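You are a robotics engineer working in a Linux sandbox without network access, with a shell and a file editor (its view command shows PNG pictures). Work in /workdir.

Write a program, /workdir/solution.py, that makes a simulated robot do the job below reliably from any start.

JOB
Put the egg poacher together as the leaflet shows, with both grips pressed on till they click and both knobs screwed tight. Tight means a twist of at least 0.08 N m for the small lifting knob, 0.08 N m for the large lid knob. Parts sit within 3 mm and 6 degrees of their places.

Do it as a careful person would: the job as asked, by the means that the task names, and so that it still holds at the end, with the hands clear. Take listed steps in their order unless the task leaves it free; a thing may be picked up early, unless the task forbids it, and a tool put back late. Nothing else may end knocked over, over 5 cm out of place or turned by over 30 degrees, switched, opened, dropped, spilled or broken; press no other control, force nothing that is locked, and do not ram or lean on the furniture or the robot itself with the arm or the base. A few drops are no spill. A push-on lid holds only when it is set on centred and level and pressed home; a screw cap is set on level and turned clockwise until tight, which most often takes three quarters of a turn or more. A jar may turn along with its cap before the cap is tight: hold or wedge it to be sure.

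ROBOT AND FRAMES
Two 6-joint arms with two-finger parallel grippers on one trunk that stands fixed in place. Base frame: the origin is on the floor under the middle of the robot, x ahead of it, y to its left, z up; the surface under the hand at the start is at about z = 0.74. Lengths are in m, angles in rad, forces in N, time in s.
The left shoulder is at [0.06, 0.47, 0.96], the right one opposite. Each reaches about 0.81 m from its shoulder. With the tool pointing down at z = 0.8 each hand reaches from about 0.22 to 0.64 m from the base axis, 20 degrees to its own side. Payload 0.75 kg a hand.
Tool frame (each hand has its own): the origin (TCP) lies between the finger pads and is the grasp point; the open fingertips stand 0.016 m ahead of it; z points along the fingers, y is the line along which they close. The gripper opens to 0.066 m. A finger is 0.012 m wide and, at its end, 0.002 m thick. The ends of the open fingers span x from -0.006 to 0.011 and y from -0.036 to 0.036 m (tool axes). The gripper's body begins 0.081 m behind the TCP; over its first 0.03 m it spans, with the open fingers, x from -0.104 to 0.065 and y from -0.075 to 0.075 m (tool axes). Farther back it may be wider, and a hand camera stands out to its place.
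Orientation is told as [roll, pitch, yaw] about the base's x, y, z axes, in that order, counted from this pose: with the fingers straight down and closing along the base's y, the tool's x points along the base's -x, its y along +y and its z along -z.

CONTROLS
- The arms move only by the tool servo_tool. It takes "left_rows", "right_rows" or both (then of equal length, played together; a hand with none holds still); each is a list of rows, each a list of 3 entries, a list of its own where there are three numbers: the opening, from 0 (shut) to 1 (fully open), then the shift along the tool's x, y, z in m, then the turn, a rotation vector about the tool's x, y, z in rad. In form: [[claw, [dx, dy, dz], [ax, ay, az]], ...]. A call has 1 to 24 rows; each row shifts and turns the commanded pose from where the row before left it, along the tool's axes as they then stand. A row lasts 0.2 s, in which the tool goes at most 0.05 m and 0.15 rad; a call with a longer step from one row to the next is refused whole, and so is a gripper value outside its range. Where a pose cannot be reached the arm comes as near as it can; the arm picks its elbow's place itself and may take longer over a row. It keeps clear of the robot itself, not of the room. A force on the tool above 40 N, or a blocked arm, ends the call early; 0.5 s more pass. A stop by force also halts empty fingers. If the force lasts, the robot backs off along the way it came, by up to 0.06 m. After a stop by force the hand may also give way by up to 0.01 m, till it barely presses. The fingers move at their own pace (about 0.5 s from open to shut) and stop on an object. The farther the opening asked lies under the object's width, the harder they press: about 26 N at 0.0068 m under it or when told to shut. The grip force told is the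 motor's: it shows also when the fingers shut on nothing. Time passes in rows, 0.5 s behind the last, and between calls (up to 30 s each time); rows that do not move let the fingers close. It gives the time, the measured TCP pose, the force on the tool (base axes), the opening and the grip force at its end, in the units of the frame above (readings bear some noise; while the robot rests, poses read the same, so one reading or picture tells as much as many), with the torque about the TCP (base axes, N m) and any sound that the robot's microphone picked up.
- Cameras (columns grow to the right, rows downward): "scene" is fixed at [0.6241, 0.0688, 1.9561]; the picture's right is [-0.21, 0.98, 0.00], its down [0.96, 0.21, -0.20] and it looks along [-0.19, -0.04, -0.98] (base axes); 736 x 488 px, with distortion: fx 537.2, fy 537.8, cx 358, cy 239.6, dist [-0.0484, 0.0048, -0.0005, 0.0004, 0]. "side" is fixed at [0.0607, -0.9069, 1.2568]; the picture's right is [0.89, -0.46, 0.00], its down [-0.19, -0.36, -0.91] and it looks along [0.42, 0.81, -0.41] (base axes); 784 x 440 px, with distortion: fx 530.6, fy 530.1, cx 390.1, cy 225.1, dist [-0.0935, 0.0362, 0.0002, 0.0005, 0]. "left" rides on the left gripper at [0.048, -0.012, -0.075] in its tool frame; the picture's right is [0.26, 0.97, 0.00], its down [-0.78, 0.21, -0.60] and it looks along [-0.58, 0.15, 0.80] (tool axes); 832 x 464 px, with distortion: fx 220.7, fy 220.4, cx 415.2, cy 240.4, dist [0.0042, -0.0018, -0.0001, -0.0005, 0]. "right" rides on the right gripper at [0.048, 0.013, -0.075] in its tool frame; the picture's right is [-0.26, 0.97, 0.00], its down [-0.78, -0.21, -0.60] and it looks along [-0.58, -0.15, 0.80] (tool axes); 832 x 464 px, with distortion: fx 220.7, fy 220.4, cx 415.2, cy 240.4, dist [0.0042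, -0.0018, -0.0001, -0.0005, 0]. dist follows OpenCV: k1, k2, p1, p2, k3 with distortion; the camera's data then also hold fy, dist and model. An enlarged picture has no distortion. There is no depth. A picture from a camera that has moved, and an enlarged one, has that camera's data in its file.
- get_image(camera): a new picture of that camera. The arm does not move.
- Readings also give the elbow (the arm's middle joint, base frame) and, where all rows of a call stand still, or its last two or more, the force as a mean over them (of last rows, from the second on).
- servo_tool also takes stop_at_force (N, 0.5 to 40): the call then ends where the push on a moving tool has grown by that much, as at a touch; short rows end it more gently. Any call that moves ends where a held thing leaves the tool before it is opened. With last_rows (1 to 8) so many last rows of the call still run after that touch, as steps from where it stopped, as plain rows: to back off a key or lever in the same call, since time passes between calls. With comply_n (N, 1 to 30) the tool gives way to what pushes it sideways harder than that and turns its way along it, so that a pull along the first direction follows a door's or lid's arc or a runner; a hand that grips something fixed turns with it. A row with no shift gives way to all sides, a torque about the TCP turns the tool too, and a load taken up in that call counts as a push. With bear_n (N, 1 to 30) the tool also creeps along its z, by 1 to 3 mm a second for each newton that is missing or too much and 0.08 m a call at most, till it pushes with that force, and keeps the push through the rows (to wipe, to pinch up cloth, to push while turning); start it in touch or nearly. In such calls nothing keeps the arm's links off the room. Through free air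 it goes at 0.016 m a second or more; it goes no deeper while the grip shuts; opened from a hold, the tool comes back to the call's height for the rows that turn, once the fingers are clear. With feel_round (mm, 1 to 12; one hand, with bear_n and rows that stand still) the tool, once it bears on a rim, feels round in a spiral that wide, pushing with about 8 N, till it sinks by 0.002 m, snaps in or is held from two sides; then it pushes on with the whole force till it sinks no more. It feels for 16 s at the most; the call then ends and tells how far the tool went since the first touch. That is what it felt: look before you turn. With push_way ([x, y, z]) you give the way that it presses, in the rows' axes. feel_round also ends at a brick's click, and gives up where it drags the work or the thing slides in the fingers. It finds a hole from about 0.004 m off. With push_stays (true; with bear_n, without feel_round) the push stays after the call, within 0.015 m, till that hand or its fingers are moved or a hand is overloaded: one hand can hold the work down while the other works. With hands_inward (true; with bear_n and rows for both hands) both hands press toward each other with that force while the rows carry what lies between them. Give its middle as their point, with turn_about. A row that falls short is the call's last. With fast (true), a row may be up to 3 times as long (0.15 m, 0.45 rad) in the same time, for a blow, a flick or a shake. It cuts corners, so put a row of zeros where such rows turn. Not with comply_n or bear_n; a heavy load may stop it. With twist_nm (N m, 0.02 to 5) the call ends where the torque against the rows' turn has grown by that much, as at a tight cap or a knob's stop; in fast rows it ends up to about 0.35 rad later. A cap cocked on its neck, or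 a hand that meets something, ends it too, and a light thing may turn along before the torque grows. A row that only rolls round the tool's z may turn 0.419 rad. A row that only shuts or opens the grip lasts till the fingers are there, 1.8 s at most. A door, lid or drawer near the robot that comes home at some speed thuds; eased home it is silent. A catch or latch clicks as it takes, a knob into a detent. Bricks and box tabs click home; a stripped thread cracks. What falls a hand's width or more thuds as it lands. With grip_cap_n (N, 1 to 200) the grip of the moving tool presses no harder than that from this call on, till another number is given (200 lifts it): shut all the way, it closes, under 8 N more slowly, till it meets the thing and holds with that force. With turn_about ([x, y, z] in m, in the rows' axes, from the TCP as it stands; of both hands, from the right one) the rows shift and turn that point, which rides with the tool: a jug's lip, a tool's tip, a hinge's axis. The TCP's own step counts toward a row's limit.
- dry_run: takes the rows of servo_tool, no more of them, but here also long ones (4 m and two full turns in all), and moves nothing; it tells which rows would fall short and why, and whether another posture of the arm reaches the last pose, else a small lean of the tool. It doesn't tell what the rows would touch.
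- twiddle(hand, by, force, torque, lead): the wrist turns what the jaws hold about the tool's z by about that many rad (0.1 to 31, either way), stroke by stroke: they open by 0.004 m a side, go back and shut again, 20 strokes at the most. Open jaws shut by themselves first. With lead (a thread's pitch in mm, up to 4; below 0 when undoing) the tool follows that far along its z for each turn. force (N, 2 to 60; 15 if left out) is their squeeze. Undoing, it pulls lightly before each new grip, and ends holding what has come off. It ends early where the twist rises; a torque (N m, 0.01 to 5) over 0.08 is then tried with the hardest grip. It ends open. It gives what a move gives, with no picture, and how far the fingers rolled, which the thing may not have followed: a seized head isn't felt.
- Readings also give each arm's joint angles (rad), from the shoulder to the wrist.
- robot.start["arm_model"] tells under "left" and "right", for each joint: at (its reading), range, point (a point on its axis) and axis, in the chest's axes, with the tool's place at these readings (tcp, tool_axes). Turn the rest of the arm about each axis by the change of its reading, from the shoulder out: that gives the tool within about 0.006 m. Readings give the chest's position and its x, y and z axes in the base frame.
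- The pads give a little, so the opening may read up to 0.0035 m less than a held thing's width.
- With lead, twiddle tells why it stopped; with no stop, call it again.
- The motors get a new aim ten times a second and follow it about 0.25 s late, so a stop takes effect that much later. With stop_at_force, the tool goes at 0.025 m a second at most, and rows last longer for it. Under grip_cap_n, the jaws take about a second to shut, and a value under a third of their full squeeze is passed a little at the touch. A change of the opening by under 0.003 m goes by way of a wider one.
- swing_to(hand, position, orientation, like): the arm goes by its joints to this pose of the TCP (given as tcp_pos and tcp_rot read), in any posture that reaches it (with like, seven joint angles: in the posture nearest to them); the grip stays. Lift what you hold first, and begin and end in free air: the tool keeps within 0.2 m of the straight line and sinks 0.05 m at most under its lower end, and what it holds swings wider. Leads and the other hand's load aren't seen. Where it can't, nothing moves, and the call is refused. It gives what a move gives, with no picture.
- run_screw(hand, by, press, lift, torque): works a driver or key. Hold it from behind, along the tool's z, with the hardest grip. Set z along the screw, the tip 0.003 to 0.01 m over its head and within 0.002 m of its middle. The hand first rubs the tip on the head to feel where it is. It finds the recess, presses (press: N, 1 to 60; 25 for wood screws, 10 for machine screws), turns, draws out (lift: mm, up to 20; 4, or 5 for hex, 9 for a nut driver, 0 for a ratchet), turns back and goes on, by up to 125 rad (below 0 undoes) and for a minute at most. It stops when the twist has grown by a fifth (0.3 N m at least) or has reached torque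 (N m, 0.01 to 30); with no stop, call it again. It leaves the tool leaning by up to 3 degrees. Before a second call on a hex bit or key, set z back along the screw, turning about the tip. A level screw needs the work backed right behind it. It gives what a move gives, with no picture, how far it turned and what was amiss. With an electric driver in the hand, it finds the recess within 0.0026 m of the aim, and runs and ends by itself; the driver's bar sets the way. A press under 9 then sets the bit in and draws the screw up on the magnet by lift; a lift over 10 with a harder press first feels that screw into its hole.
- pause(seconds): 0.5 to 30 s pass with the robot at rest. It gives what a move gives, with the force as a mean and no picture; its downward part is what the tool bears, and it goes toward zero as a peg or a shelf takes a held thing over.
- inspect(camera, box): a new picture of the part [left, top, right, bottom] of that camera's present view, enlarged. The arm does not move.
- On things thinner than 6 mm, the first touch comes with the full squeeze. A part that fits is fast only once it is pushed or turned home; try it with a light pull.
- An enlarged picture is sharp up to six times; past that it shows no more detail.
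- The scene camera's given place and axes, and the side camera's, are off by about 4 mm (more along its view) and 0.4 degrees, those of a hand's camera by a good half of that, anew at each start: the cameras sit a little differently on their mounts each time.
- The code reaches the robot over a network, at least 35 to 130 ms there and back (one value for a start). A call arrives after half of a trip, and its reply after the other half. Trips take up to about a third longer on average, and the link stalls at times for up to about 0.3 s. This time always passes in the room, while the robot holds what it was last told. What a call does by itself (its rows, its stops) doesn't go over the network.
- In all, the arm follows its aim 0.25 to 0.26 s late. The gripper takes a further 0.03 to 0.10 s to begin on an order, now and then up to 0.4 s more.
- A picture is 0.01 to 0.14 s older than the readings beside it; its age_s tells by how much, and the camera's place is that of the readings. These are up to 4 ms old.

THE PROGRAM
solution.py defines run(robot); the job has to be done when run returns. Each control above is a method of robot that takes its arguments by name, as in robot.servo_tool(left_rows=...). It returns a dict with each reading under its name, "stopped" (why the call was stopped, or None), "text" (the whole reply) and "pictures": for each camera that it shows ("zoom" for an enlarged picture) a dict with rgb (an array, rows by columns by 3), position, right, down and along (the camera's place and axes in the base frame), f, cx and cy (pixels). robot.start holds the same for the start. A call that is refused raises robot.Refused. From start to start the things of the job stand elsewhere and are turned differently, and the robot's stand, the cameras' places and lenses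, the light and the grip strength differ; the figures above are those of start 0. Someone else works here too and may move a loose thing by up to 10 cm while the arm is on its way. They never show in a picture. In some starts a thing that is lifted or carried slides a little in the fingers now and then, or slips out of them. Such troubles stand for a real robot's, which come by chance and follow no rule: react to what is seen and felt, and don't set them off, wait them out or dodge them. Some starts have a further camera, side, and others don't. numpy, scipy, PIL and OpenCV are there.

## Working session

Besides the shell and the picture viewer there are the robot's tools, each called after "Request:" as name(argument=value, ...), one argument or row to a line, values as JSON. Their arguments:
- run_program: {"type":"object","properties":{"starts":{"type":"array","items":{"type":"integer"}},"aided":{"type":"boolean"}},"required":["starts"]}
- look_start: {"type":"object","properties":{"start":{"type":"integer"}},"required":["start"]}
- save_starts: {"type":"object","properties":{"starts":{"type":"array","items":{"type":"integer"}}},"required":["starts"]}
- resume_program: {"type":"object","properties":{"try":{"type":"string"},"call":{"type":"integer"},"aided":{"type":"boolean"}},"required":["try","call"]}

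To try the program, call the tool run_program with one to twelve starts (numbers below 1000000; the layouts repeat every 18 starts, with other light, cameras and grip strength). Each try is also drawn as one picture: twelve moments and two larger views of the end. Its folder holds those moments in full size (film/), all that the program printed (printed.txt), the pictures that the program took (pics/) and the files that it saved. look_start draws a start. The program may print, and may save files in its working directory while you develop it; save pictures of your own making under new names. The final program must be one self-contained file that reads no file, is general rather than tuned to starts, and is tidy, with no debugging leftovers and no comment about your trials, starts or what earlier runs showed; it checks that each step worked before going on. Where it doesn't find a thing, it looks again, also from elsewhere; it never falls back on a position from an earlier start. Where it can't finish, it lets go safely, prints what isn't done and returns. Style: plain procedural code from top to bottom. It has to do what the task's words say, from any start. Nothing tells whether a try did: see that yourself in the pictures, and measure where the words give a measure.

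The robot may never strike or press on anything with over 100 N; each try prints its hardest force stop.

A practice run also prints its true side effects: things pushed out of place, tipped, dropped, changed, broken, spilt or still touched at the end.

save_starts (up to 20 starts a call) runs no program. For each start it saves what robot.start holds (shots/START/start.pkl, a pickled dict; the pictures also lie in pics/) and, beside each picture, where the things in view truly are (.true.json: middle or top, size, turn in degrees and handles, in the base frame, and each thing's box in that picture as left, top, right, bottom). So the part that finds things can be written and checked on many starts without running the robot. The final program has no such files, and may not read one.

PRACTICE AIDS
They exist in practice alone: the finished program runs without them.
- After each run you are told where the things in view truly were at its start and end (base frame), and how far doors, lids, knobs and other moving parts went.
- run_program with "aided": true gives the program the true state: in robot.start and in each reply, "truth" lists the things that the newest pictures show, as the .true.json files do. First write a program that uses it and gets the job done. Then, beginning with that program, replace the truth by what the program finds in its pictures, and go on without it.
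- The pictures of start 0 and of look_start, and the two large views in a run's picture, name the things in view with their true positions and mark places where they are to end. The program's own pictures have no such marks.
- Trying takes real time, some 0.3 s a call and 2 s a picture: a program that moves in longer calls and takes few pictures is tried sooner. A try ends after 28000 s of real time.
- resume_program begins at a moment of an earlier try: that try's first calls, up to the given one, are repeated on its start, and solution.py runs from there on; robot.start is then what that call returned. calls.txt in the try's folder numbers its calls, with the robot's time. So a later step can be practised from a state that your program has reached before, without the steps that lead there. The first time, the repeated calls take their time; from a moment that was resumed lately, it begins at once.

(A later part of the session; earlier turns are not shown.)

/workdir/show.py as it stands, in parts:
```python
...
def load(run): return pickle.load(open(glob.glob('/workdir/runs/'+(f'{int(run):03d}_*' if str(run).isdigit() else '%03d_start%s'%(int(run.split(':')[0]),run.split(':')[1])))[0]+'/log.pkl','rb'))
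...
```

```bash
cd /workdir && cat src/d_filter.py src/f_motion.py devtail.py mk.sh e1.py
```

```text
# ---------------------------------------------------------------- what is believed about the world

CUPS = [f"cup {n}" for n in range(1, 7)]
GRIPS = ["grip 1", "grip 2"]
THINGS = ["board", "pan", "plate", "lid", "small knob", "large knob"] + GRIPS + CUPS
KIND = {name: name.rstrip(" 123456") for name in THINGS}

# An arm's errors, six numbers each: its joints' offsets, their sag, and a rest at the tool that changes as it moves.
OFFSET_SPREAD = np.array([1.0, 1.5, 2.0, 2.5, 2.5, 3.0]) * DEG
SAG_SPREAD = np.array([0.01, 0.25, 0.25, 0.2, 0.2, 0.1]) * DEG
REST_SPREAD = np.repeat([0.4 * MM, 0.12 * DEG], 3)

SIZES = {name: 6 for name in THINGS + ["scene", "left camera", "right camera", "left base", "right base"]}
SIZES.update(left=18, right=18)
SLOT = {name: slice(end - size, end) for (name, size), end in zip(SIZES.items(), np.cumsum(list(SIZES.values())))}
COUNT = sum(SIZES.values())

belief = {}


def start_belief(start):
    belief.update(value={}, holder={}, cov=np.zeros((COUNT, COUNT)), reading=start,
                  joints={hand: read_joints(start, hand) for hand in HANDS})
    believe("scene", camera_pose(start["pictures"]["scene"]), [5 * MM, 5 * MM, 10 * MM] + [0.45 * DEG] * 3)
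    for hand in HANDS:
        mount = inverse(read_pose(start, hand)) @ camera_pose(start["pictures"][hand])
        believe(hand + " camera", mount, [2.5 * MM] * 3 + [0.25 * DEG] * 3, hand)
        believe(hand + " base", frame(SHOULDER[hand]), [4 * MM] * 3 + [0.25 * DEG] * 3)
        believe(hand, np.zeros(18), np.r_[OFFSET_SPREAD, SAG_SPREAD, REST_SPREAD])
        # The joints' errors turn the tool by degrees but shift it by millimetres only.
        filter_update(locate(hand)[1][:3], np.zeros(3), np.full(3, 7 * MM))


def believe(name, value, spread, holder=None):
    """Starts afresh on one entry. The pose of a thing with a holder counts in that hand's tool frame."""
    belief["value"][name], belief["holder"][name] = value, holder
    belief["cov"][SLOT[name]] = 0
    belief["cov"][:, SLOT[name]] = 0
    doubt(name, spread)


def doubt(name, spread):
    belief["cov"][SLOT[name], SLOT[name]] += np.diag(np.square(spread))


def known(names=THINGS):
    return [name for name in names if name in belief["value"]]


def take_reading(reading):
    """Takes new joint readings; the farther an arm has gone, the less is known of the rest of its error."""
    belief["reading"] = reading
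    for hand in HANDS:
        joints = read_joints(reading, hand)
        keep = 0.93 * np.exp(-length(joints - belief["joints"][hand]))
        rest = slice(SLOT[hand].stop - 6, SLOT[hand].stop)
        belief["joints"][hand] = joints
        belief["value"][hand] = belief["value"][hand] * np.repeat([1, 1, keep], 6)
        belief["cov"][rest] *= keep
        belief["cov"][:, rest] *= keep
        belief["cov"][rest, rest] += np.diag(REST_SPREAD ** 2) * (1 - keep ** 2)


def joint_loads(hand, joints):
    """How hard the arm's weight turns each joint, as a share of the most that it can."""
    points, ways, tool = arm_chain(hand, joints)
    masses = [(1, 0.8, (points[1] + 2 * points[2]) / 3), (2, 0.75, (points[2] + points[3]) / 2),
              (5, 0.6, carry(tool, [-0.015, 0, -0.1]))]
    torques = [sum(mass * np.cross(at - point, -UP) @ way for last, mass, at in masses if last >= joint)
               for joint, (point, way) in enumerate(zip(points, ways))]
    return np.array(torques) / [1, 0.85, 0.35, 0.06, 0.06, 0.009]


def joint_errors(hand, joints):
    errors = belief["value"][hand]
    return errors[:6] + errors[6:12] * joint_loads(hand, joints)


def base_error(hand):
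    return belief["value"][hand + " base"] @ frame(-SHOULDER[hand])


def locate_tool(hand):
    joints = belief["joints"][hand]
    bent = joints + joint_errors(hand, joints)
    pose = nudged(base_error(hand) @ arm_chain(hand, bent)[2], belief["value"][hand][12:])
    slope, jacobian = np.zeros((6, COUNT)), arm_jacobian(hand, bent)
    slope[:, SLOT[hand]] = np.c_[jacobian, jacobian * joint_loads(hand, joints), np.eye(6)]
    slope[:, SLOT[hand + " base"]] = lever(pose[:3, 3] - SHOULDER[hand])
    return pose, slope


def joints_for(hand, pose):
    """What the joints read when the tool truly is at this pose."""
    bent = solve_arm(hand, inverse(base_error(hand)) @ nudged(pose, -belief["value"][hand][12:]))
    return bent - joint_errors(hand, bent)


def locate(name):
    """The pose of a hand, camera or thing in the world, and how it changes with the filter's numbers."""
    if name in HANDS:
        return locate_tool(name)
    pose, slope, axes = belief["value"][name], np.zeros((6, COUNT)), np.eye(3)
    if belief["holder"][name]:
        tool, slope = locate_tool(belief["holder"][name])
        pose, axes = tool @ pose, tool[:3, :3]
        slope = lever(pose[:3, 3] - tool[:3, 3]) @ slope
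    slope[:, SLOT[name]] = np.kron(np.eye(2), axes)
    return pose, slope


def pose_of(name):
    return locate(name)[0]


def place_of(name):
    return pose_of(name)[:3, 3]


def changed(values, change):
    return {name: value + change[SLOT[name]] if name in HANDS else nudged(value, change[SLOT[name]])
            for name, value in values.items()}


def filter_gain(slope, weight):
    """The gain for measurements of slope @ state whose inverse covariance is weight."""
    spread = belief["cov"] @ slope.T
    return np.linalg.solve((np.eye(len(slope)) + weight @ slope @ spread).T, spread.T).T


def filter_narrow(gain, slope, weight):
    cov = belief["cov"] - gain @ weight @ slope @ belief["cov"]
    belief["cov"] = (cov + cov.T) / 2


def filter_update(slope, misses, spread):
    weight = np.diag(1 / np.square(spread))
    gain = filter_gain(slope, weight)
    belief["value"] = changed(belief["value"], gain @ weight @ misses)
    filter_narrow(gain, slope, weight)


# ---------------------------------------------------------------- moving

STIFFNESS = np.array([43.0, 265.0, 227.0, 10.0, 37.0, 10.4])
FRICTION_LAG = np.array([0.12, 0.45, 0.33, 0.08, 0.06, 0.25]) * DEG
STILL = [[0.0] * 3, [0.0] * 3]

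drive = {}


def start_drive(robot):
    drive.update(robot=robot, opening={hand: 1.0 for hand in HANDS}, way={hand: np.zeros(6) for hand in HANDS},
                 aim={hand: read_pose(robot.start, hand) for hand in HANDS})


def tool_pose(place, yaw=0.0, lean=(0.0, 0.0)):
    return frame(place, turn([*lean, 0]) @ turn_z(yaw) @ TOOL_DOWN)


def tool_numbers(hand, pose):
    """Place, yaw and lean of a tool pose; the yaw is counted so that the wrist never passes its stop."""
    axis = np.cross(UP, -pose[:3, 2])
    lean = unit(axis) * np.arctan2(length(axis), -pose[2, 2])
    joints = solve_arm(hand, pose)
    near = joints[0] - joints[5]
    return np.r_[pose[:3, 3], near + wrapped(heading(turn(-lean) @ pose[:3, :3] @ TOOL_DOWN) - near), lean[:2]]


def straight_path(hand, start, end, step):
    a, b = tool_numbers(hand, start), tool_numbers(hand, end)
    count = int(max(length((b - a)[:3]) / step, length((b - a)[3:]) / 0.12)) + 1
    return [tool_pose(c[:3], c[3], c[4:]) for c in np.linspace(a, b, count + 1)[1:]]


def note_reply(reply):
    before = dict(belief["joints"])
    take_reading(reply)
    for hand in HANDS:
        drive["way"][hand] = np.clip(drive["way"][hand] + (belief["joints"][hand] - before[hand]) / 0.0015
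                                     * (np.abs(belief["joints"][hand] - before[hand]) > 0.001), -1, 1)
    return reply


def play(paths, **options):
    """Sends each hand's aim along its path of poses, one row to a pose."""
    rows = {}
    for hand, path in paths.items():
        steps = [inverse(a) @ b for a, b in zip([drive["aim"][hand]] + path, path)]
        rows[hand] = [[step[:3, 3].tolist(), turn_vector(step[:3, :3]).tolist()] for step in steps]
        rows[hand] += [STILL] * (max(map(len, paths.values())) - len(path))
        drive["aim"][hand] = path[-1]
    for first in range(0, max(map(len, paths.values())), 24):
        reply = note_reply(drive["robot"].servo_tool(**options, **{
            hand + "_rows": [[drive["opening"][hand], *row] for row in rows[hand][first:first + 24]] for hand in rows}))
        if reply["stopped"]:
            drive["aim"].update({hand: read_pose(reply, hand) for hand in paths})
            break
    return reply


def aim_for(hand, goal):
    """The aim that brings the tool to the goal, given how far the joints lag behind their present aim."""
    change = joints_for(hand, goal) - belief["joints"][hand]
    way = np.where(np.abs(change) > 0.001, np.sign(change), drive["way"][hand])
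    joints = solve_arm(hand, drive["aim"][hand]) + change + FRICTION_LAG * (way - drive["way"][hand])
    return arm_chain(hand, joints)[2]


def go(hand, goal, step=0.04, **options):
    path = straight_path(hand, drive["aim"][hand], aim_for(hand, goal), step)
    return play({hand: path + path[-1:]}, **options)


def look(camera, box=None):
    if box is None:
        return make_shot(camera, drive["robot"].get_image(camera=camera)["pictures"][camera])
    return make_shot(camera, drive["robot"].inspect(camera=camera, box=[int(b) for b in box])["pictures"]["zoom"])




# ---- development wrapper
import pickle, time, traceback, os, copy
np.set_printoptions(precision=2, suppress=True, linewidth=200)
UN = np.repeat([MM, DEG], 3)
DEV = {"n": 0, "truth": []}
TK={'poaching pan':'pan','cup plate':'plate','poaching cup':'cup','poacher lid':'lid','pan grip':'grip','small lifting knob':'small knob','large lid knob':'large knob','long beech board':'board'}
def dbg(*a):
    with open("dbg.txt", "a") as f: print("[%d %.0fs]" % (DEV["n"], belief["reading"]["time_s"] if belief else 0), *a, file=f)
def _pack(r):
    r = dict(r)
    if r.get("pictures"): r["pictures"] = {k: dict(p, rgb=cv2.imencode(".png", p["rgb"])[1]) for k, p in r["pictures"].items()}
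    return r
class Proxy:
    def __init__(s, robot):
        s.robot, s.start, s.Refused = robot, robot.start, robot.Refused
        s.f = open("rec.pkl", "wb"); pickle.dump(("start", {}, _pack(robot.start)), s.f)
    def __getattr__(s, name):
        def call(**kw):
            DEV["n"] += 1
            r = getattr(s.robot, name)(**kw)
            pickle.dump((name, kw, _pack(r)), s.f); s.f.flush()
            extra = [x for x in r["text"].split("\n") if not x.startswith(("left_", "right_", "chest", "time", "taken", "left joints allow", "right joints allow")) and "of its own" not in x]
            if extra or r["stopped"]: dbg("  >>", name, r["stopped"], extra)
            if r.get("pictures") and "truth" in r: DEV["truth"] = r["truth"]
            return r
        return call
def truth_init(truth):
    for t in truth:
        n = [n for n in THINGS if KIND[n] == TK[t['name']] and n not in belief["value"]][0]
        R = turn_z(t['yaw']*DEG) @ turn([0, np.pi/2*(t['tilt'] == 90), 0]); loose = 0 < t['tilt'] < 80
        T = frame(np.array(t['centre']) - R @ UP*t['size'][2]/2, R)
        if t['tilt'] == 0: T[2, 3] = t['foot_top_z'][0]
        believe(n, T, [1*MM+loose*4*MM]*2+[(3 if loose else 0.3)*MM]+[(5 if loose else 0.1)*DEG]*2+[1*DEG])
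def checkpoint(name):
    state = dict(belief={k: v for k, v in belief.items() if k != "reading"}, drive={k: v for k, v in drive.items() if k != "robot"})
    pickle.dump(state, open("ck_%s.pkl" % name, "wb")); dbg("CHECKPOINT", name, "call", DEV["n"])
def restore(robot, path):
    state = pickle.load(open(path, "rb")); belief.update(state["belief"], reading=robot.start); drive.update(state["drive"], robot=robot); take_reading(robot.start)
def save_overlay(shot, label):
    im = np.uint8(255*(shot['image'][:, :, ::-1]/255).clip(0, 1)**0.75).copy()
    for n, l in shot.get("lines", {}).items():
        for p, w in zip(l['pixels'], l.get('weights', np.ones(len(l['pixels'])))):
            cv2.circle(im, tuple(np.int32(p*16)), 10, (0, 255, 0) if w > 0.25 else (255, 0, 255), -1, cv2.LINE_AA, 4)
    cv2.putText(im, label, (5, im.shape[0]-8), 0, 0.7, (0, 255, 255), 2)
    os.makedirs("ov", exist_ok=True); cv2.imwrite("ov/%03d.jpg" % DEV["n"], im, [1, 92])
_observe = observe
def observe(shot, names, *a, **k):
    before = {n: pose_of(n) for n in names}; fit = _observe(shot, names, *a, **k)
    dbg("  obs", shot["camera"], "; ".join("%s %.2f" % (n, v) + (" d%s" % np.round(gap(before[n], pose_of(n))/UN, 1) if np.abs(gap(before[n], pose_of(n))/UN).max() > 0.8 else "") for n, v in fit.items()))
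    save_overlay(shot, "%d %s" % (DEV["n"], shot["camera"]))
    return fit
_run = run
def run(robot):
    t = time.time(); c = time.process_time()
    try: _run(Proxy(robot))
    except Exception: dbg(traceback.format_exc()); print(traceback.format_exc()[-600:])
    dbg("END real %.0f cpu %.0f" % (time.time()-t, time.process_time()-c))
#!/bin/bash
# mk.sh [experiment.py]: dev build of solution.py
cd /workdir; ( echo 'import os; os.environ["OMP_NUM_THREADS"]=os.environ["OPENBLAS_NUM_THREADS"]="1"'; cat src/*.py $1 devtail.py ) > solution.py; python3 -c "import solution"
def run(robot):
    start_belief(robot.start); start_drive(robot); truth_init(robot.start['truth']); h='left'
    names=[n for n in THINGS if n!='board']
    def rep(tag,goal,r): dbg(tag,'err',gap(pose_of(h),goal)/UN,'lag',(solve_arm(h,drive['aim'][h])-belief['joints'][h])/DEG,'F',r[h+'_force'],r[h+'_ft_torque'])
    go('right',tool_pose([0.22,-0.22,1.05],0.8))
    observe(make_shot(h,robot.start['pictures'][h]),names+[h])
    for p,y in(([0.4,0.25,0.92],-0.5),([0.45,0.15,0.9],-2.2),([0.4,0.2,0.9],0.8)):
        go(h,tool_pose(p,y)); observe(look(h),names+[h])
    for p,y,l in(([0.515,0.025,0.88],-0.77,(-0.3,-0.3)),([0.34,0.14,0.85],0.3,(0,0)),([0.34,0.14,0.83],0.3,(0,0)),([0.56,0.02,0.87],-0.77,(-0.3,-0.3)),([0.3,0.45,0.85],1,(0,0))):
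        g=tool_pose(p,y,l); dbg('reach',length(wrist_offset(h,g)))
        for k in range(4): rep('go%d'%k,g,go(h,g))
    rep('pause',g,note_reply(robot.pause(seconds=5)))
    drive['opening'][h]=0.0
    for l in((0,0),(-0.2,-0.4),(-0.35,0.2)):
        g=tool_pose([0.44,0.24,0.80],-0.5,l)@frame([-0.003,0,-0.0155]); go(h,shifted(g,0.06*UP)); go(h,g)
        g=shifted(g,-0.04*UP); go(h,g); rep('above',g,go(h,g))
        for k in range(6):
            a=shifted(drive['aim'][h],-0.002*UP); rep('down',g,play({h:[a]*3}))
        q0=solve_arm(h,drive['aim'][h]); g=pose_of(h); J=arm_jacobian(h,belief['joints'][h])
        for F in(5,10,20,20,10,0):
            a=arm_chain(h,q0-J[2]*F/STIFFNESS)[2]; rep('F%d'%F,g,play({h:straight_path(h,drive['aim'][h],a,0.004)+[a]*3}))
        rep('up',shifted(g,0.01*UP),go(h,shifted(g,0.01*UP)))
    g=pose_of(h); rep('stopat',g,go(h,shifted(g,-0.03*UP),0.003,stop_at_force=3)); rep('hold',g,play({h:[drive['aim'][h]]*3}))
    way=(drive['aim'][h][:3,:3].T@-UP).tolist()
    rep('bear',g,play({h:[drive['aim'][h]]*15},bear_n=10,push_way=way)); rep('hold',g,play({h:[drive['aim'][h]]*3}))
    for k in range(3): rep('up',shifted(g,0.03*UP),go(h,shifted(g,0.03*UP)))
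```

```bash
cd /workdir && cat src/e_vision.py dev.py show.py
```

```text
# ---------------------------------------------------------------- fitting outlines to pictures

WAYS = 8


def camera_pose(picture):
    axes = Rotation.from_matrix(np.c_[picture["right"], picture["down"], picture["along"]]).as_matrix()
    return frame(picture["position"], axes)


def make_shot(camera, picture):
    image = cv2.GaussianBlur(np.float32(picture["rgb"]), (0, 0), 0.8)
    red, green, blue = np.moveaxis(image + 2, 2, 0)
    tints = {"yellow": np.clip((0.50 - blue / green) / 0.12, 0, 1) * np.clip((green / red - 0.45) / 0.1, 0, 1),
             "red": np.clip((0.66 - green / red) / 0.12, 0, 1) * np.clip((blue / green - 0.62) / 0.12, 0, 1)}
    return {"camera": camera if camera == "scene" else camera + " camera", "image": image, "tints": tints,
            "focal": np.array([picture["f"], picture.get("fy", picture["f"])]),
            "centre": np.array([picture["cx"], picture["cy"]]), "dist": np.array(picture.get("dist", np.zeros(5))),
            "size": np.array(image.shape[1::-1])}


def project(shot, points):
    """Pixels of points in the camera's frame."""
    x, y = np.clip(points[..., :2] / np.maximum(points[..., 2:], 1e-4), -2.5, 2.5).T
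    k1, k2, p1, p2, k3 = shot["dist"]
    r2 = np.minimum(x * x + y * y, 1.2 * np.sum((shot["size"] / 2 / shot["focal"]) ** 2))
    scale = 1 + r2 * (k1 + r2 * (k2 + r2 * k3))
    bent = [x * scale + 2 * p1 * x * y + p2 * (r2 + 2 * x * x), y * scale + 2 * p2 * x * y + p1 * (r2 + 2 * y * y)]
    return np.array(bent).T * shot["focal"] + shot["centre"]


def inside(shot, pixels, border=4):
    return np.all((pixels >= border) & (pixels < shot["size"] - border), -1)


def sample(image, pixels):
    pixels = np.float32(pixels)
    return cv2.remap(image, pixels[..., 0], pixels[..., 1], cv2.INTER_LINEAR, borderMode=cv2.BORDER_REPLICATE)


def scenery():
    """Pose, its slope and shape of all that can show in a picture."""
    forms = {name: SHAPES[KIND[name]] for name in known()}
    forms.update({hand: fingers(belief["reading"][hand + "_grip_width"]) for hand in HANDS})
    return {name: (*locate(name), form) for name, form in forms.items()}


def arm_balls(hand, joints, tool):
    """Middles and radii of balls that enclose an arm and its hand, all but the fingers."""
    points = arm_chain(hand, joints)[0]
    links = np.r_[np.linspace(points[1], points[2], 7), np.linspace(points[2], points[3], 7)]
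    body = [(0, y, -0.075) for y in (-0.06, -0.03, 0, 0.03, 0.06)] + [(0.045, 0, -0.075)]
    body += [(x, 0, -0.11) for x in (-0.085, -0.045, 0)] + [(0, 0, -0.15)]
    return np.r_[links, carry(tool, body)], np.repeat([0.055, 0.034, 0.045], [14, 9, 1])


def hidden_by_arms(shot, scene, eye, points):
    hidden = np.zeros(len(points), bool)
    rays = points - eye
    for hand in HANDS:
        middles, radii = arm_balls(hand, belief["joints"][hand], scene[hand][0])
        if shot["camera"] == hand + " camera":
            middles, radii = middles[:14], radii[:14]
        nearest = np.clip(rays @ (middles - eye).T / np.sum(rays ** 2, 1)[:, None], 0, 1)
        hidden |= np.any(length(eye + nearest[..., None] * rays[:, None] - middles) < radii, 1)
    return hidden


def visible_lines(shot, names):
    """For each name, the points of its lines that should show in the picture, in its own frame."""
    scene, camera = scenery(), pose_of(shot["camera"])
    eye, lines = camera[:3, 3], {}
    for name in names:
        pose, _, form = scene[name]
        own_eye = carry(inverse(pose), eye)
        middle = carry(inverse(camera) @ pose, form["middle"])
        spacing = 6 * max(middle[2], 0.07) / shot["focal"][0]
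        points, ways, outs, outline = shape_lines(form, own_eye, spacing)
        seen = carry(inverse(camera) @ pose, points)
        keep = np.flatnonzero((seen[:, 2] > 0.02) & inside(shot, project(shot, seen)))
        keep = keep[~shape_hides(form, own_eye, points[keep] + 0.4 * MM * outs[keep])]
        for other, (other_pose, _, other_form) in scene.items():
            if other != name and len(keep):
                spots = carry(inverse(other_pose) @ pose, points[keep] + 1.5 * MM * unit(own_eye - points[keep]))
                keep = keep[~shape_hides(other_form, carry(inverse(other_pose), eye), spots,
                                         1.2 * MM if other in HANDS else -1.5 * MM)]
        keep = keep[~hidden_by_arms(shot, scene, eye, carry(pose, points[keep]))]
        if len(keep) >= 6:
            lines[name] = {"points": points[keep], "ways": ways[keep], "outs": outs[keep], "outline": outline[keep],
                           "tint": form["tint"], "share": len(keep) / len(points)}
    return lines


def draw_lines(shot, lines):
    """Adds to the lines their pixels and normals as now believed, and how the pixels move with the thing."""
    camera, camera_slope = locate(shot["camera"])
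    for name, line in lines.items():
        pose, slope = locate(name)
        view = inverse(camera) @ pose
        seen = carry(view, line["points"])
        pixels = project(shot, seen)
        flow = np.stack([(project(shot, seen + 1e-5 * axis) - pixels) / 1e-5 for axis in camera[:3, :3]], 2)
        along, out = (np.einsum("nij,nj->ni", flow, line[key] @ pose[:3, :3].T) for key in ("ways", "outs"))
        normals = unit(along[:, ::-1] * [1, -1])
        normals *= np.where(np.sum(normals * out, 1) < 0, -1, 1)[:, None]
        arms = line["points"] @ pose[:3, :3].T
        line.update(pixels=pixels, normals=normals, flow=np.dstack([flow, np.cross(arms[:, None], flow)]),
                    slope=slope - lever(pose[:3, 3] - camera[:3, 3]) @ camera_slope,
                    scale=shot["focal"][0] / np.maximum(seen[:, 2], 0.02))


def edge_maps(shot):
    """For each of WAYS directions, how clearly each pixel lies on an edge that faces that way (0 to 255)."""
    if "edges" not in shot:
        image = shot["image"]
        soft = cv2.GaussianBlur(image, (0, 0), 2.5)
        light = soft.mean(2, keepdims=True) + 20
        dx, dy = (cv2.Sobel(image - 0.7 * soft, -1, *order, scale=1 / 8) / light for order in ((1, 0), (0, 1)))
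        xx, xy, yy = np.sum(dx * dx, 2), np.sum(dx * dy, 2), np.sum(dy * dy, 2)
        total = xx + yy + 1e-9
        strength = 255 * total / (total + 0.04 ** 2)
        shot["edges"] = [np.uint8(strength * np.clip((float(np.cos(a)) * (xx - yy) + float(np.sin(a)) * 2 * xy)
                                                     / total * 2.2 - 1.1, 0, 1))
                         for a in np.arange(WAYS) * 2 * np.pi / WAYS]
    return shot["edges"]


def near_edge_maps(shot, reach):
    size = 2 * int(reach) + 1
    return np.array([cv2.blur(cv2.dilate(edges, np.ones((size, size), np.uint8)), (size, size))
                     for edges in edge_maps(shot)])


def line_scores(shot, maps, pixels, normals, tint, outline, reach):
    """How well each point of each trial placing (trials by points by 2) lies on an edge of the right kind."""
    def index(spots):
        spots = np.clip(np.rint(spots), 0, shot["size"] - 1).astype(np.int32)
        return spots[..., 1], spots[..., 0]

    ways = np.rint(np.arctan2(normals[..., 1], normals[..., 0]) * WAYS / np.pi).astype(int) % WAYS
    scores = maps[(ways, *index(pixels))] / np.float32(255)
    if tint:
        step = (reach + 1) * normals
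        fall = shot["tints"][tint][index(pixels - step)] - shot["tints"][tint][index(pixels + step)]
        scores = scores + fall * outline
    return scores * inside(shot, pixels, 1)


def search_lines(shot, lines):
    """Tries many changes of the belief, as far as it is in doubt, and returns the one that fits the picture best."""
    random = np.random.default_rng(0)
    most = max(360 // len(lines), 40)
    picks = {name: random.permutation(len(line["pixels"]))[:most] for name, line in lines.items()}
    values, vectors = np.linalg.eigh(belief["cov"])
    root = vectors * np.sqrt(values.clip(0))
    flows = {name: line["flow"][picks[name]] @ (line["slope"] @ root) for name, line in lines.items()}
    across = np.concatenate([np.einsum("ni,nij->nj", lines[name]["normals"][picks[name]], flows[name])
                             for name in lines])
    shapes, sizes, modes = np.linalg.svd(across, full_matrices=False)
    sizes = sizes * np.percentile(np.abs(shapes), 92, axis=0)
    modes, sizes = modes[sizes > 0.8][:10], sizes[sizes > 0.8][:10]
    if not len(modes):
        return np.zeros(COUNT)
    flows = {name: np.float32(flow @ modes.T) for name, flow in flows.items()}
    trials = np.r_[np.zeros((1, len(modes))), 1.2 * random.standard_normal((1500, len(modes)))]
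    reach = np.clip(sizes.max() / 2, 2, 16)
    for _ in range(int(np.log(reach) / np.log(1.6)) + 3):
        maps = near_edge_maps(shot, reach)
        scores = sum(line_scores(shot, maps, np.float32(line["pixels"][picks[name]])
                                 + np.moveaxis(flows[name] @ np.float32(trials.T), 2, 0),
                                 np.float32(line["normals"][picks[name]]), line["tint"],
                                 line["outline"][picks[name]], reach).sum(1) for name, line in lines.items())
        best = trials[np.argsort(0.004 * np.sum(trials ** 2, 1) - scores / len(across))[:40]]
        steps = np.minimum(reach / sizes / np.sqrt(len(modes)) * 1.5, 0.6)
        trials = np.r_[best, np.repeat(best, 14, 0) + steps * random.standard_normal((560, len(modes)))]
        reach = max(reach / 1.6, 1)
    return root @ modes.T @ best[0]


def find_edges(shot, line, reach):
    """Looks across each point of a line for the edge; gives how far out it lies (pixels) and how clear it is."""
    steps = np.arange(-reach - 1.5, reach + 1.6, 0.5)
    spots = line["pixels"][:, None] + steps[:, None] * line["normals"][:, None]
    along = line["normals"][:, None, ::-1] * [1.5, -1.5]
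    before, middle, after = (sample(shot["image"], spots + k * along) for k in (-1, 0, 1))
    colours = (before + middle + after) / 3
    light = colours.mean((1, 2))[:, None] + 20
    change = length(colours[:, 2:] - colours[:, :-2]) / light
    sideways = length(after - before)[:, 2:-2] / 3 / light
    low, peak, high = change[:, :-2], change[:, 1:-1], change[:, 2:]
    clear = peak ** 2 / (peak ** 2 + 0.04 ** 2) * (peak >= low) * (peak > high) * (sideways < 0.6 * peak)
    pick = np.argmax(clear * peak ** 0.3 * np.exp(-0.7 * (steps[2:-2] / reach) ** 2), 1)
    low, peak, high, clear = (values[np.arange(len(pick)), pick] for values in (low, peak, high, clear))
    return steps[pick + 2] + 0.25 * np.clip((high - low) / np.maximum(2 * peak - low - high, 1e-9), -1, 1), clear


def line_equations(shot, line, reach):
    """The normal equations for a small change of the thing's pose that lays its lines on the picture's edges."""
    misses, clear = find_edges(shot, line, reach)
    noise = np.hypot(0.45, 0.15 * MM * line["scale"])
    weights = clear * inside(shot, line["pixels"]) / (1 + (misses / np.maximum(2 * noise, reach / 2.5)) ** 2) ** 2
    line["fit"] = np.mean((clear > 0.3) & (np.abs(misses) < 2.5 * noise))
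    line["misses"], line["weights"] = misses, weights
    weights = weights / noise ** 2 / (2 + weights.sum() / 40)
    rows = np.einsum("ni,nij->nj", line["normals"], line["flow"])
    return rows.T @ (weights[:, None] * rows), rows.T @ (weights * misses)


def observe(shot, names, least=0.3):
    """Fits the named things to a picture and updates the belief with those that fit.

    Returns for each thing in view the share of its lines that lie on edges.
    """
    prior = belief["value"]
    lines = visible_lines(shot, names)
    if not lines:
        return {}
    draw_lines(shot, lines)
    change = search_lines(shot, lines)
    belief["value"] = changed(prior, change)
    for count, reach in enumerate((5, 4, 3, 3, 2.5, 2.5, 2.5)):
        if count in (0, 3):
            lines = visible_lines(shot, names)
        draw_lines(shot, lines)
        equations = {name: line_equations(shot, line, reach) for name, line in lines.items()}
        used = [name for name, line in lines.items() if count < 3 or line["fit"] >= least]
        if not used:
            belief["value"] = prior
            break
        slope = np.concatenate([lines[name]["slope"] for name in used])
        weight = np.zeros((len(slope), len(slope)))
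        for k, name in enumerate(used):
            weight[6 * k:6 * k + 6, 6 * k:6 * k + 6] = equations[name][0]
        gain = filter_gain(slope, weight)
        change = gain @ (np.concatenate([equations[name][1] for name in used]) + weight @ slope @ change)
        belief["value"] = changed(prior, change)
    else:
        filter_narrow(gain, slope, weight)
    shot["lines"] = lines
    return {name: line["fit"] for name, line in lines.items()}


import glob,os
os.environ['OMP_NUM_THREADS']='1'; os.environ['OPENBLAS_NUM_THREADS']='1'
for _f in sorted(glob.glob('/workdir/src/*.py')): exec(compile(open(_f).read(),_f,'exec'))
from show import sheet,load
import pickle,time,sys
np.set_printoptions(precision=2,suppress=True,linewidth=200)
TK={'poaching pan':'pan','cup plate':'plate','poaching cup':'cup','poacher lid':'lid','pan grip':'grip','small lifting knob':'small knob','large lid knob':'large knob','long beech board':'board'}
def named(truth):
    out={}
    for t in truth:
        n=[n for n in THINGS if KIND[n]==TK[t['name']] and n not in out][0]; out[n]=t
    return out
def overlay(shot,lines=None,k=2,gamma=0.7,label=''):
    lines=lines or shot.get('lines',{})
    im=cv2.resize(np.uint8(255*(shot['image'][:,:,::-1]/255).clip(0,1)**gamma),None,fx=k,fy=k,interpolation=cv2.INTER_CUBIC)
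    for n,l in lines.items():
        for p,w in zip(l['pixels'],l.get('weights',np.ones(len(l['pixels'])))):
            cv2.circle(im,tuple(np.int32(((p+0.5)*k-0.5)*16)),20,(0,255,0) if w>0.25 else (255,0,255),-1,cv2.LINE_AA,4)
    cv2.putText(im,label,(5,30),0,1,(0,255,255),2)
    return im
import sys,pickle,cv2,numpy as np,re,glob
def sheet(ims,out,cols=2,w=740):
    ims=[cv2.resize(i,(w,int(round(w*i.shape[0]/i.shape[1]))),interpolation=cv2.INTER_AREA) for i in ims]
    h=max(i.shape[0] for i in ims)
    ims=[np.pad(i,((0,h-i.shape[0]),(0,0),(0,0))) for i in ims]
    while len(ims)%cols: ims.append(ims[0]*0)
    cv2.imwrite(out,np.vstack([np.hstack(ims[i:i+cols]) for i in range(0,len(ims),cols)]))
def load(run): return pickle.load(open(glob.glob('/workdir/runs/'+(f'{int(run):03d}_*' if str(run).isdigit() else '%03d_start%s'%(int(run.split(':')[0]),run.split(':')[1])))[0]+'/log.pkl','rb'))
if __name__=='__main__':
    L=load(sys.argv[1]); ims=[]
    for n,r,c in L:
        if re.search(sys.argv[2],n):
            for k,p in r.get('pictures',{}).items():
                im=p['rgb'][:,:,::-1].copy(); cv2.putText(im,n,(5,20),0,0.7,(0,255,0),2); ims.append(im)
    sheet(ims,'/workdir/v/a.png',int(sys.argv[3]) if len(sys.argv)>3 else 2,int(sys.argv[4]) if len(sys.argv)>4 else 740)
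```

View /workdir/start0/pics/000_scene.png

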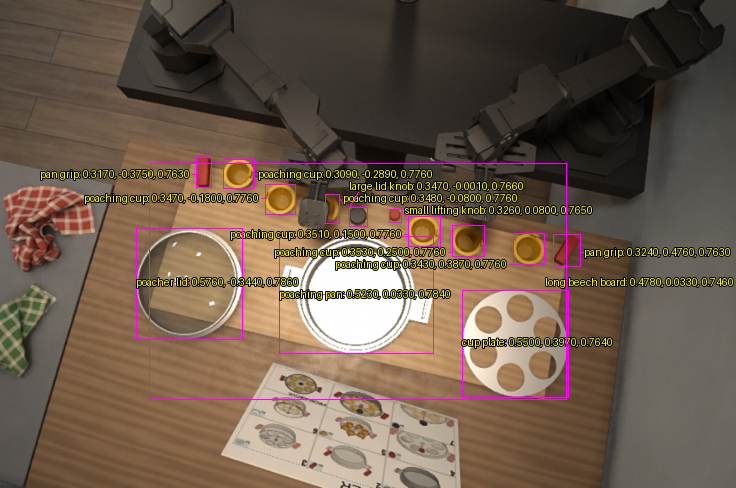

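```bash
cd /workdir && python3 - <<'E'
import json,glob
for s in (0,6):
    t=json.load(open(glob.glob(f'shots/{s}/pics/*scene*.true.json')[0]))
    print(s, type(t))
    L=t if isinstance(t,list) else t.get('things',t)
    for x in L: print({k:v for k,v in x.items() if k!='box'})
E
ls runs/003_start5 runs/003_start5/pics | head -80; ls v
```

```text
0 <class 'dict'>
{'name': 'poaching pan', 'centre': [0.523, 0.033, 0.784], 'size': [0.326, 0.248, 0.064], 'yaw': -91.0, 'tilt': 0, 'foot_top_z': [0.752, 0.816]}
{'name': 'cup plate', 'centre': [0.55, 0.397, 0.764], 'size': [0.231, 0.231, 0.025], 'yaw': 91.0, 'tilt': 0, 'foot_top_z': [0.752, 0.777]}
{'name': 'poaching cup', 'centre': [0.343, 0.387, 0.776], 'size': [0.07, 0.067, 0.048], 'yaw': 170.0, 'tilt': 0, 'foot_top_z': [0.752, 0.8]}
{'name': 'poaching cup', 'centre': [0.353, 0.25, 0.776], 'size': [0.07, 0.067, 0.048], 'yaw': 89.0, 'tilt': 0, 'foot_top_z': [0.752, 0.8]}
{'name': 'poaching cup', 'centre': [0.351, 0.15, 0.776], 'size': [0.07, 0.067, 0.048], 'yaw': 89.0, 'tilt': 0, 'foot_top_z': [0.752, 0.8]}
{'name': 'poaching cup', 'centre': [0.348, -0.08, 0.776], 'size': [0.07, 0.067, 0.048], 'yaw': -91.0, 'tilt': 0, 'foot_top_z': [0.752, 0.8]}
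{'name': 'poaching cup', 'centre': [0.347, -0.18, 0.776], 'size': [0.07, 0.067, 0.048], 'yaw': -91.0, 'tilt': 0, 'foot_top_z': [0.752, 0.8]}
{'name': 'poaching cup', 'centre': [0.309, -0.289, 0.776], 'size': [0.07, 0.067, 0.048], 'yaw': 94.0, 'tilt': 0, 'foot_top_z': [0.752, 0.8]}
{'name': 'poacher lid', 'centre': [0.576, -0.344, 0.786], 'size': [0.248, 0.248, 0.07], 'yaw': -1.0, 'tilt': 6, 'foot_top_z': [0.734, 0.839]}
{'name': 'pan grip', 'centre': [0.324, 0.476, 0.763], 'size': [0.026, 0.07, 0.022], 'yaw': -113.0, 'tilt': 0, 'foot_top_z': [0.752, 0.774]}
{'name': 'pan grip', 'centre': [0.317, -0.375, 0.763], 'size': [0.026, 0.07, 0.022], 'yaw': -78.0, 'tilt': 0, 'foot_top_z': [0.752, 0.774]}
{'name': 'small lifting knob', 'centre': [0.326, 0.08, 0.765], 'size': [0.026, 0.026, 0.026], 'yaw': 55.0, 'tilt': 0, 'foot_top_z': [0.752, 0.778]}
{'name': 'large lid knob', 'centre': [0.347, -0.001, 0.766], 'size': [0.04, 0.04, 0.028], 'yaw': -91.0, 'tilt': 0, 'foot_top_z': [0.752, 0.78]}
{'name': 'long beech board', 'centre': [0.478, 0.033, 0.746], 'size': [0.9, 0.35, 0.012], 'yaw': -91.0, 'tilt': 0, 'foot_top_z': [0.74, 0.752]}
6 <class 'dict'>
{'name': 'poaching pan', 'centre': [0.515, 0.025, 0.784], 'size': [0.326, 0.248, 0.064], 'yaw': -90.0, 'tilt': 0, 'foot_top_z': [0.752, 0.816]}
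{'name': 'cup plate', 'centre': [0.55, 0.379, 0.764], 'size': [0.231, 0.231, 0.025], 'yaw': 155.0, 'tilt': 0, 'foot_top_z': [0.752, 0.777]}
{'name': 'poaching cup', 'centre': [0.319, 0.347, 0.776], 'size': [0.07, 0.067, 0.048], 'yaw': 101.0, 'tilt': 0, 'foot_top_z': [0.752, 0.8]}
{'name': 'poaching cup', 'centre': [0.327, 0.245, 0.776], 'size': [0.07, 0.067, 0.048], 'yaw': -21.0, 'tilt': 0, 'foot_top_z': [0.752, 0.8]}
{'name': 'poaching cup', 'centre': [0.342, 0.14, 0.776], 'size': [0.07, 0.067, 0.048], 'yaw': 90.0, 'tilt': 0, 'foot_top_z': [0.752, 0.8]}
{'name': 'poaching cup', 'centre': [0.342, -0.09, 0.776], 'size': [0.07, 0.067, 0.048], 'yaw': -90.0, 'tilt': 0, 'foot_top_z': [0.752, 0.8]}
{'name': 'poaching cup', 'centre': [0.342, -0.19, 0.776], 'size': [0.07, 0.067, 0.048], 'yaw': -90.0, 'tilt': 0, 'foot_top_z': [0.752, 0.8]}
{'name': 'poaching cup', 'centre': [0.312, -0.307, 0.776], 'size': [0.07, 0.067, 0.048], 'yaw': 56.0, 'tilt': 0, 'foot_top_z': [0.752, 0.8]}
{'name': 'poacher lid', 'centre': [0.515, -0.293, 0.787], 'size': [0.248, 0.248, 0.07], 'yaw': -90.0, 'tilt': 0, 'foot_top_z': [0.752, 0.822]}
{'name': 'pan grip', 'centre': [0.274, 0.466, 0.753], 'size': [0.026, 0.07, 0.022], 'yaw': -69.0, 'tilt': 90, 'foot_top_z': [0.74, 0.766]}
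{'name': 'pan grip', 'centre': [0.336, -0.412, 0.763], 'size': [0.026, 0.07, 0.022], 'yaw': 14.0, 'tilt': 0, 'foot_top_z': [0.752, 0.774]}
{'name': 'small lifting knob', 'centre': [0.34, 0.061, 0.765], 'size': [0.026, 0.026, 0.026], 'yaw': -90.0, 'tilt': 0, 'foot_top_z': [0.752, 0.778]}
{'name': 'large lid knob', 'centre': [0.34, -0.011, 0.766], 'size': [0.04, 0.04, 0.028], 'yaw': -90.0, 'tilt': 0, 'foot_top_z': [0.752, 0.78]}
{'name': 'long beech board', 'centre': [0.47, 0.025, 0.746], 'size': [0.9, 0.35, 0.012], 'yaw': -90.0, 'tilt': 0, 'foot_top_z': [0.74, 0.752]}
runs/003_start5:
calls.txt
film
film.png
log.pkl
pics
printed.txt
solution.py

runs/003_start5/pics:
000_left.json
000_left.png
000_right.json
000_right.png
000_scene.json
000_scene.png
000_side.json
000_side.png
038_right.json
038_right.png
040_zoom.json
040_zoom.png
041_zoom.json
041_zoom.png
042_zoom.json
042_zoom.png
044_zoom.json
044_zoom.png
045_zoom.json
045_zoom.png
046_zoom.json
046_zoom.png
047_zoom.json
047_zoom.png
048_zoom.json
048_zoom.png
049_zoom.json
049_zoom.png
050_zoom.json
050_zoom.png
051_zoom.json
051_zoom.png
052_zoom.json
052_zoom.png
053_zoom.json
053_zoom.png
054_zoom.json
054_zoom.png
055_zoom.json
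055_zoom.png
056_zoom.json
056_zoom.png
057_zoom.json
057_zoom.png
058_zoom.json
058_zoom.png
059_zoom.json
059_zoom.png
060_zoom.json
060_zoom.png
061_zoom.json
061_zoom.png
062_zoom.json
062_zoom.png
063_zoom.json
063_zoom.png
064_zoom.json
064_zoom.png
065_zoom.json
065_zoom.png
066_zoom.json
066_zoom.png
067_zoom.json
067_zoom.png
068_zoom.json
068_zoom.png
069_zoom.json
069_zoom.png
070_zoom.json
070_zoom.png
a.png
m_scene0.png
m_scene1.png
m_scene2.png
m_side0.png
m_side1.png
m_side2.png
```

```bash
cd /workdir && python3 - <<'E'
from show import *
L=load(3)
print([n for n,r,c in L if r.get('pictures')])
E
```

```text
['start', 'poaching pan_0_scene', 'poaching pan_0_side', 'cup plate_1_scene', 'cup plate_1_side', 'poaching cup_2_scene', 'poaching cup_2_side', 'poaching cup_3_scene', 'poaching cup_3_side', 'poaching cup_4_scene', 'poaching cup_4_side', 'poaching cup_5_scene', 'poaching cup_5_side', 'poaching cup_6_scene', 'poaching cup_6_side', 'poaching cup_7_scene', 'poaching cup_7_side', 'poacher lid_8_scene', 'poacher lid_8_side', 'pan grip_9_scene', 'pan grip_9_side', 'pan grip_10_scene', 'pan grip_10_side', 'small lifting knob_11_scene', 'small lifting knob_11_side', 'large lid knob_12_scene', 'large lid knob_12_side', 'long beech board_13_scene', 'long beech board_13_side', 'earR_scene', 'earL_scene', 'lidstud_scene', 'platestud_scene', 'earR_side', 'earL_side', 'lidstud_side', 'platestud_side']
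```

```bash
cd /workdir && ls runs/002_start6 runs/002_start6/pics; ls pics | head -30; python3 show.py 3 'pan grip|knob|ear|stud|cup_2' 4 400
```

```text
runs/002_start6:
calls.txt
film
film.png
l1.png
l2.png
l3.png
l4.png
pan.png
pics
printed.txt
solution.py

runs/002_start6/pics:
000_left.json
000_left.png
000_right.json
000_right.png
000_scene.json
000_scene.png
000_side.json
000_side.png
001_zoom.json
001_zoom.png
002_zoom.json
002_zoom.png
003_zoom.json
003_zoom.png
004_zoom.json
004_zoom.png
005_zoom.json
005_zoom.png
```

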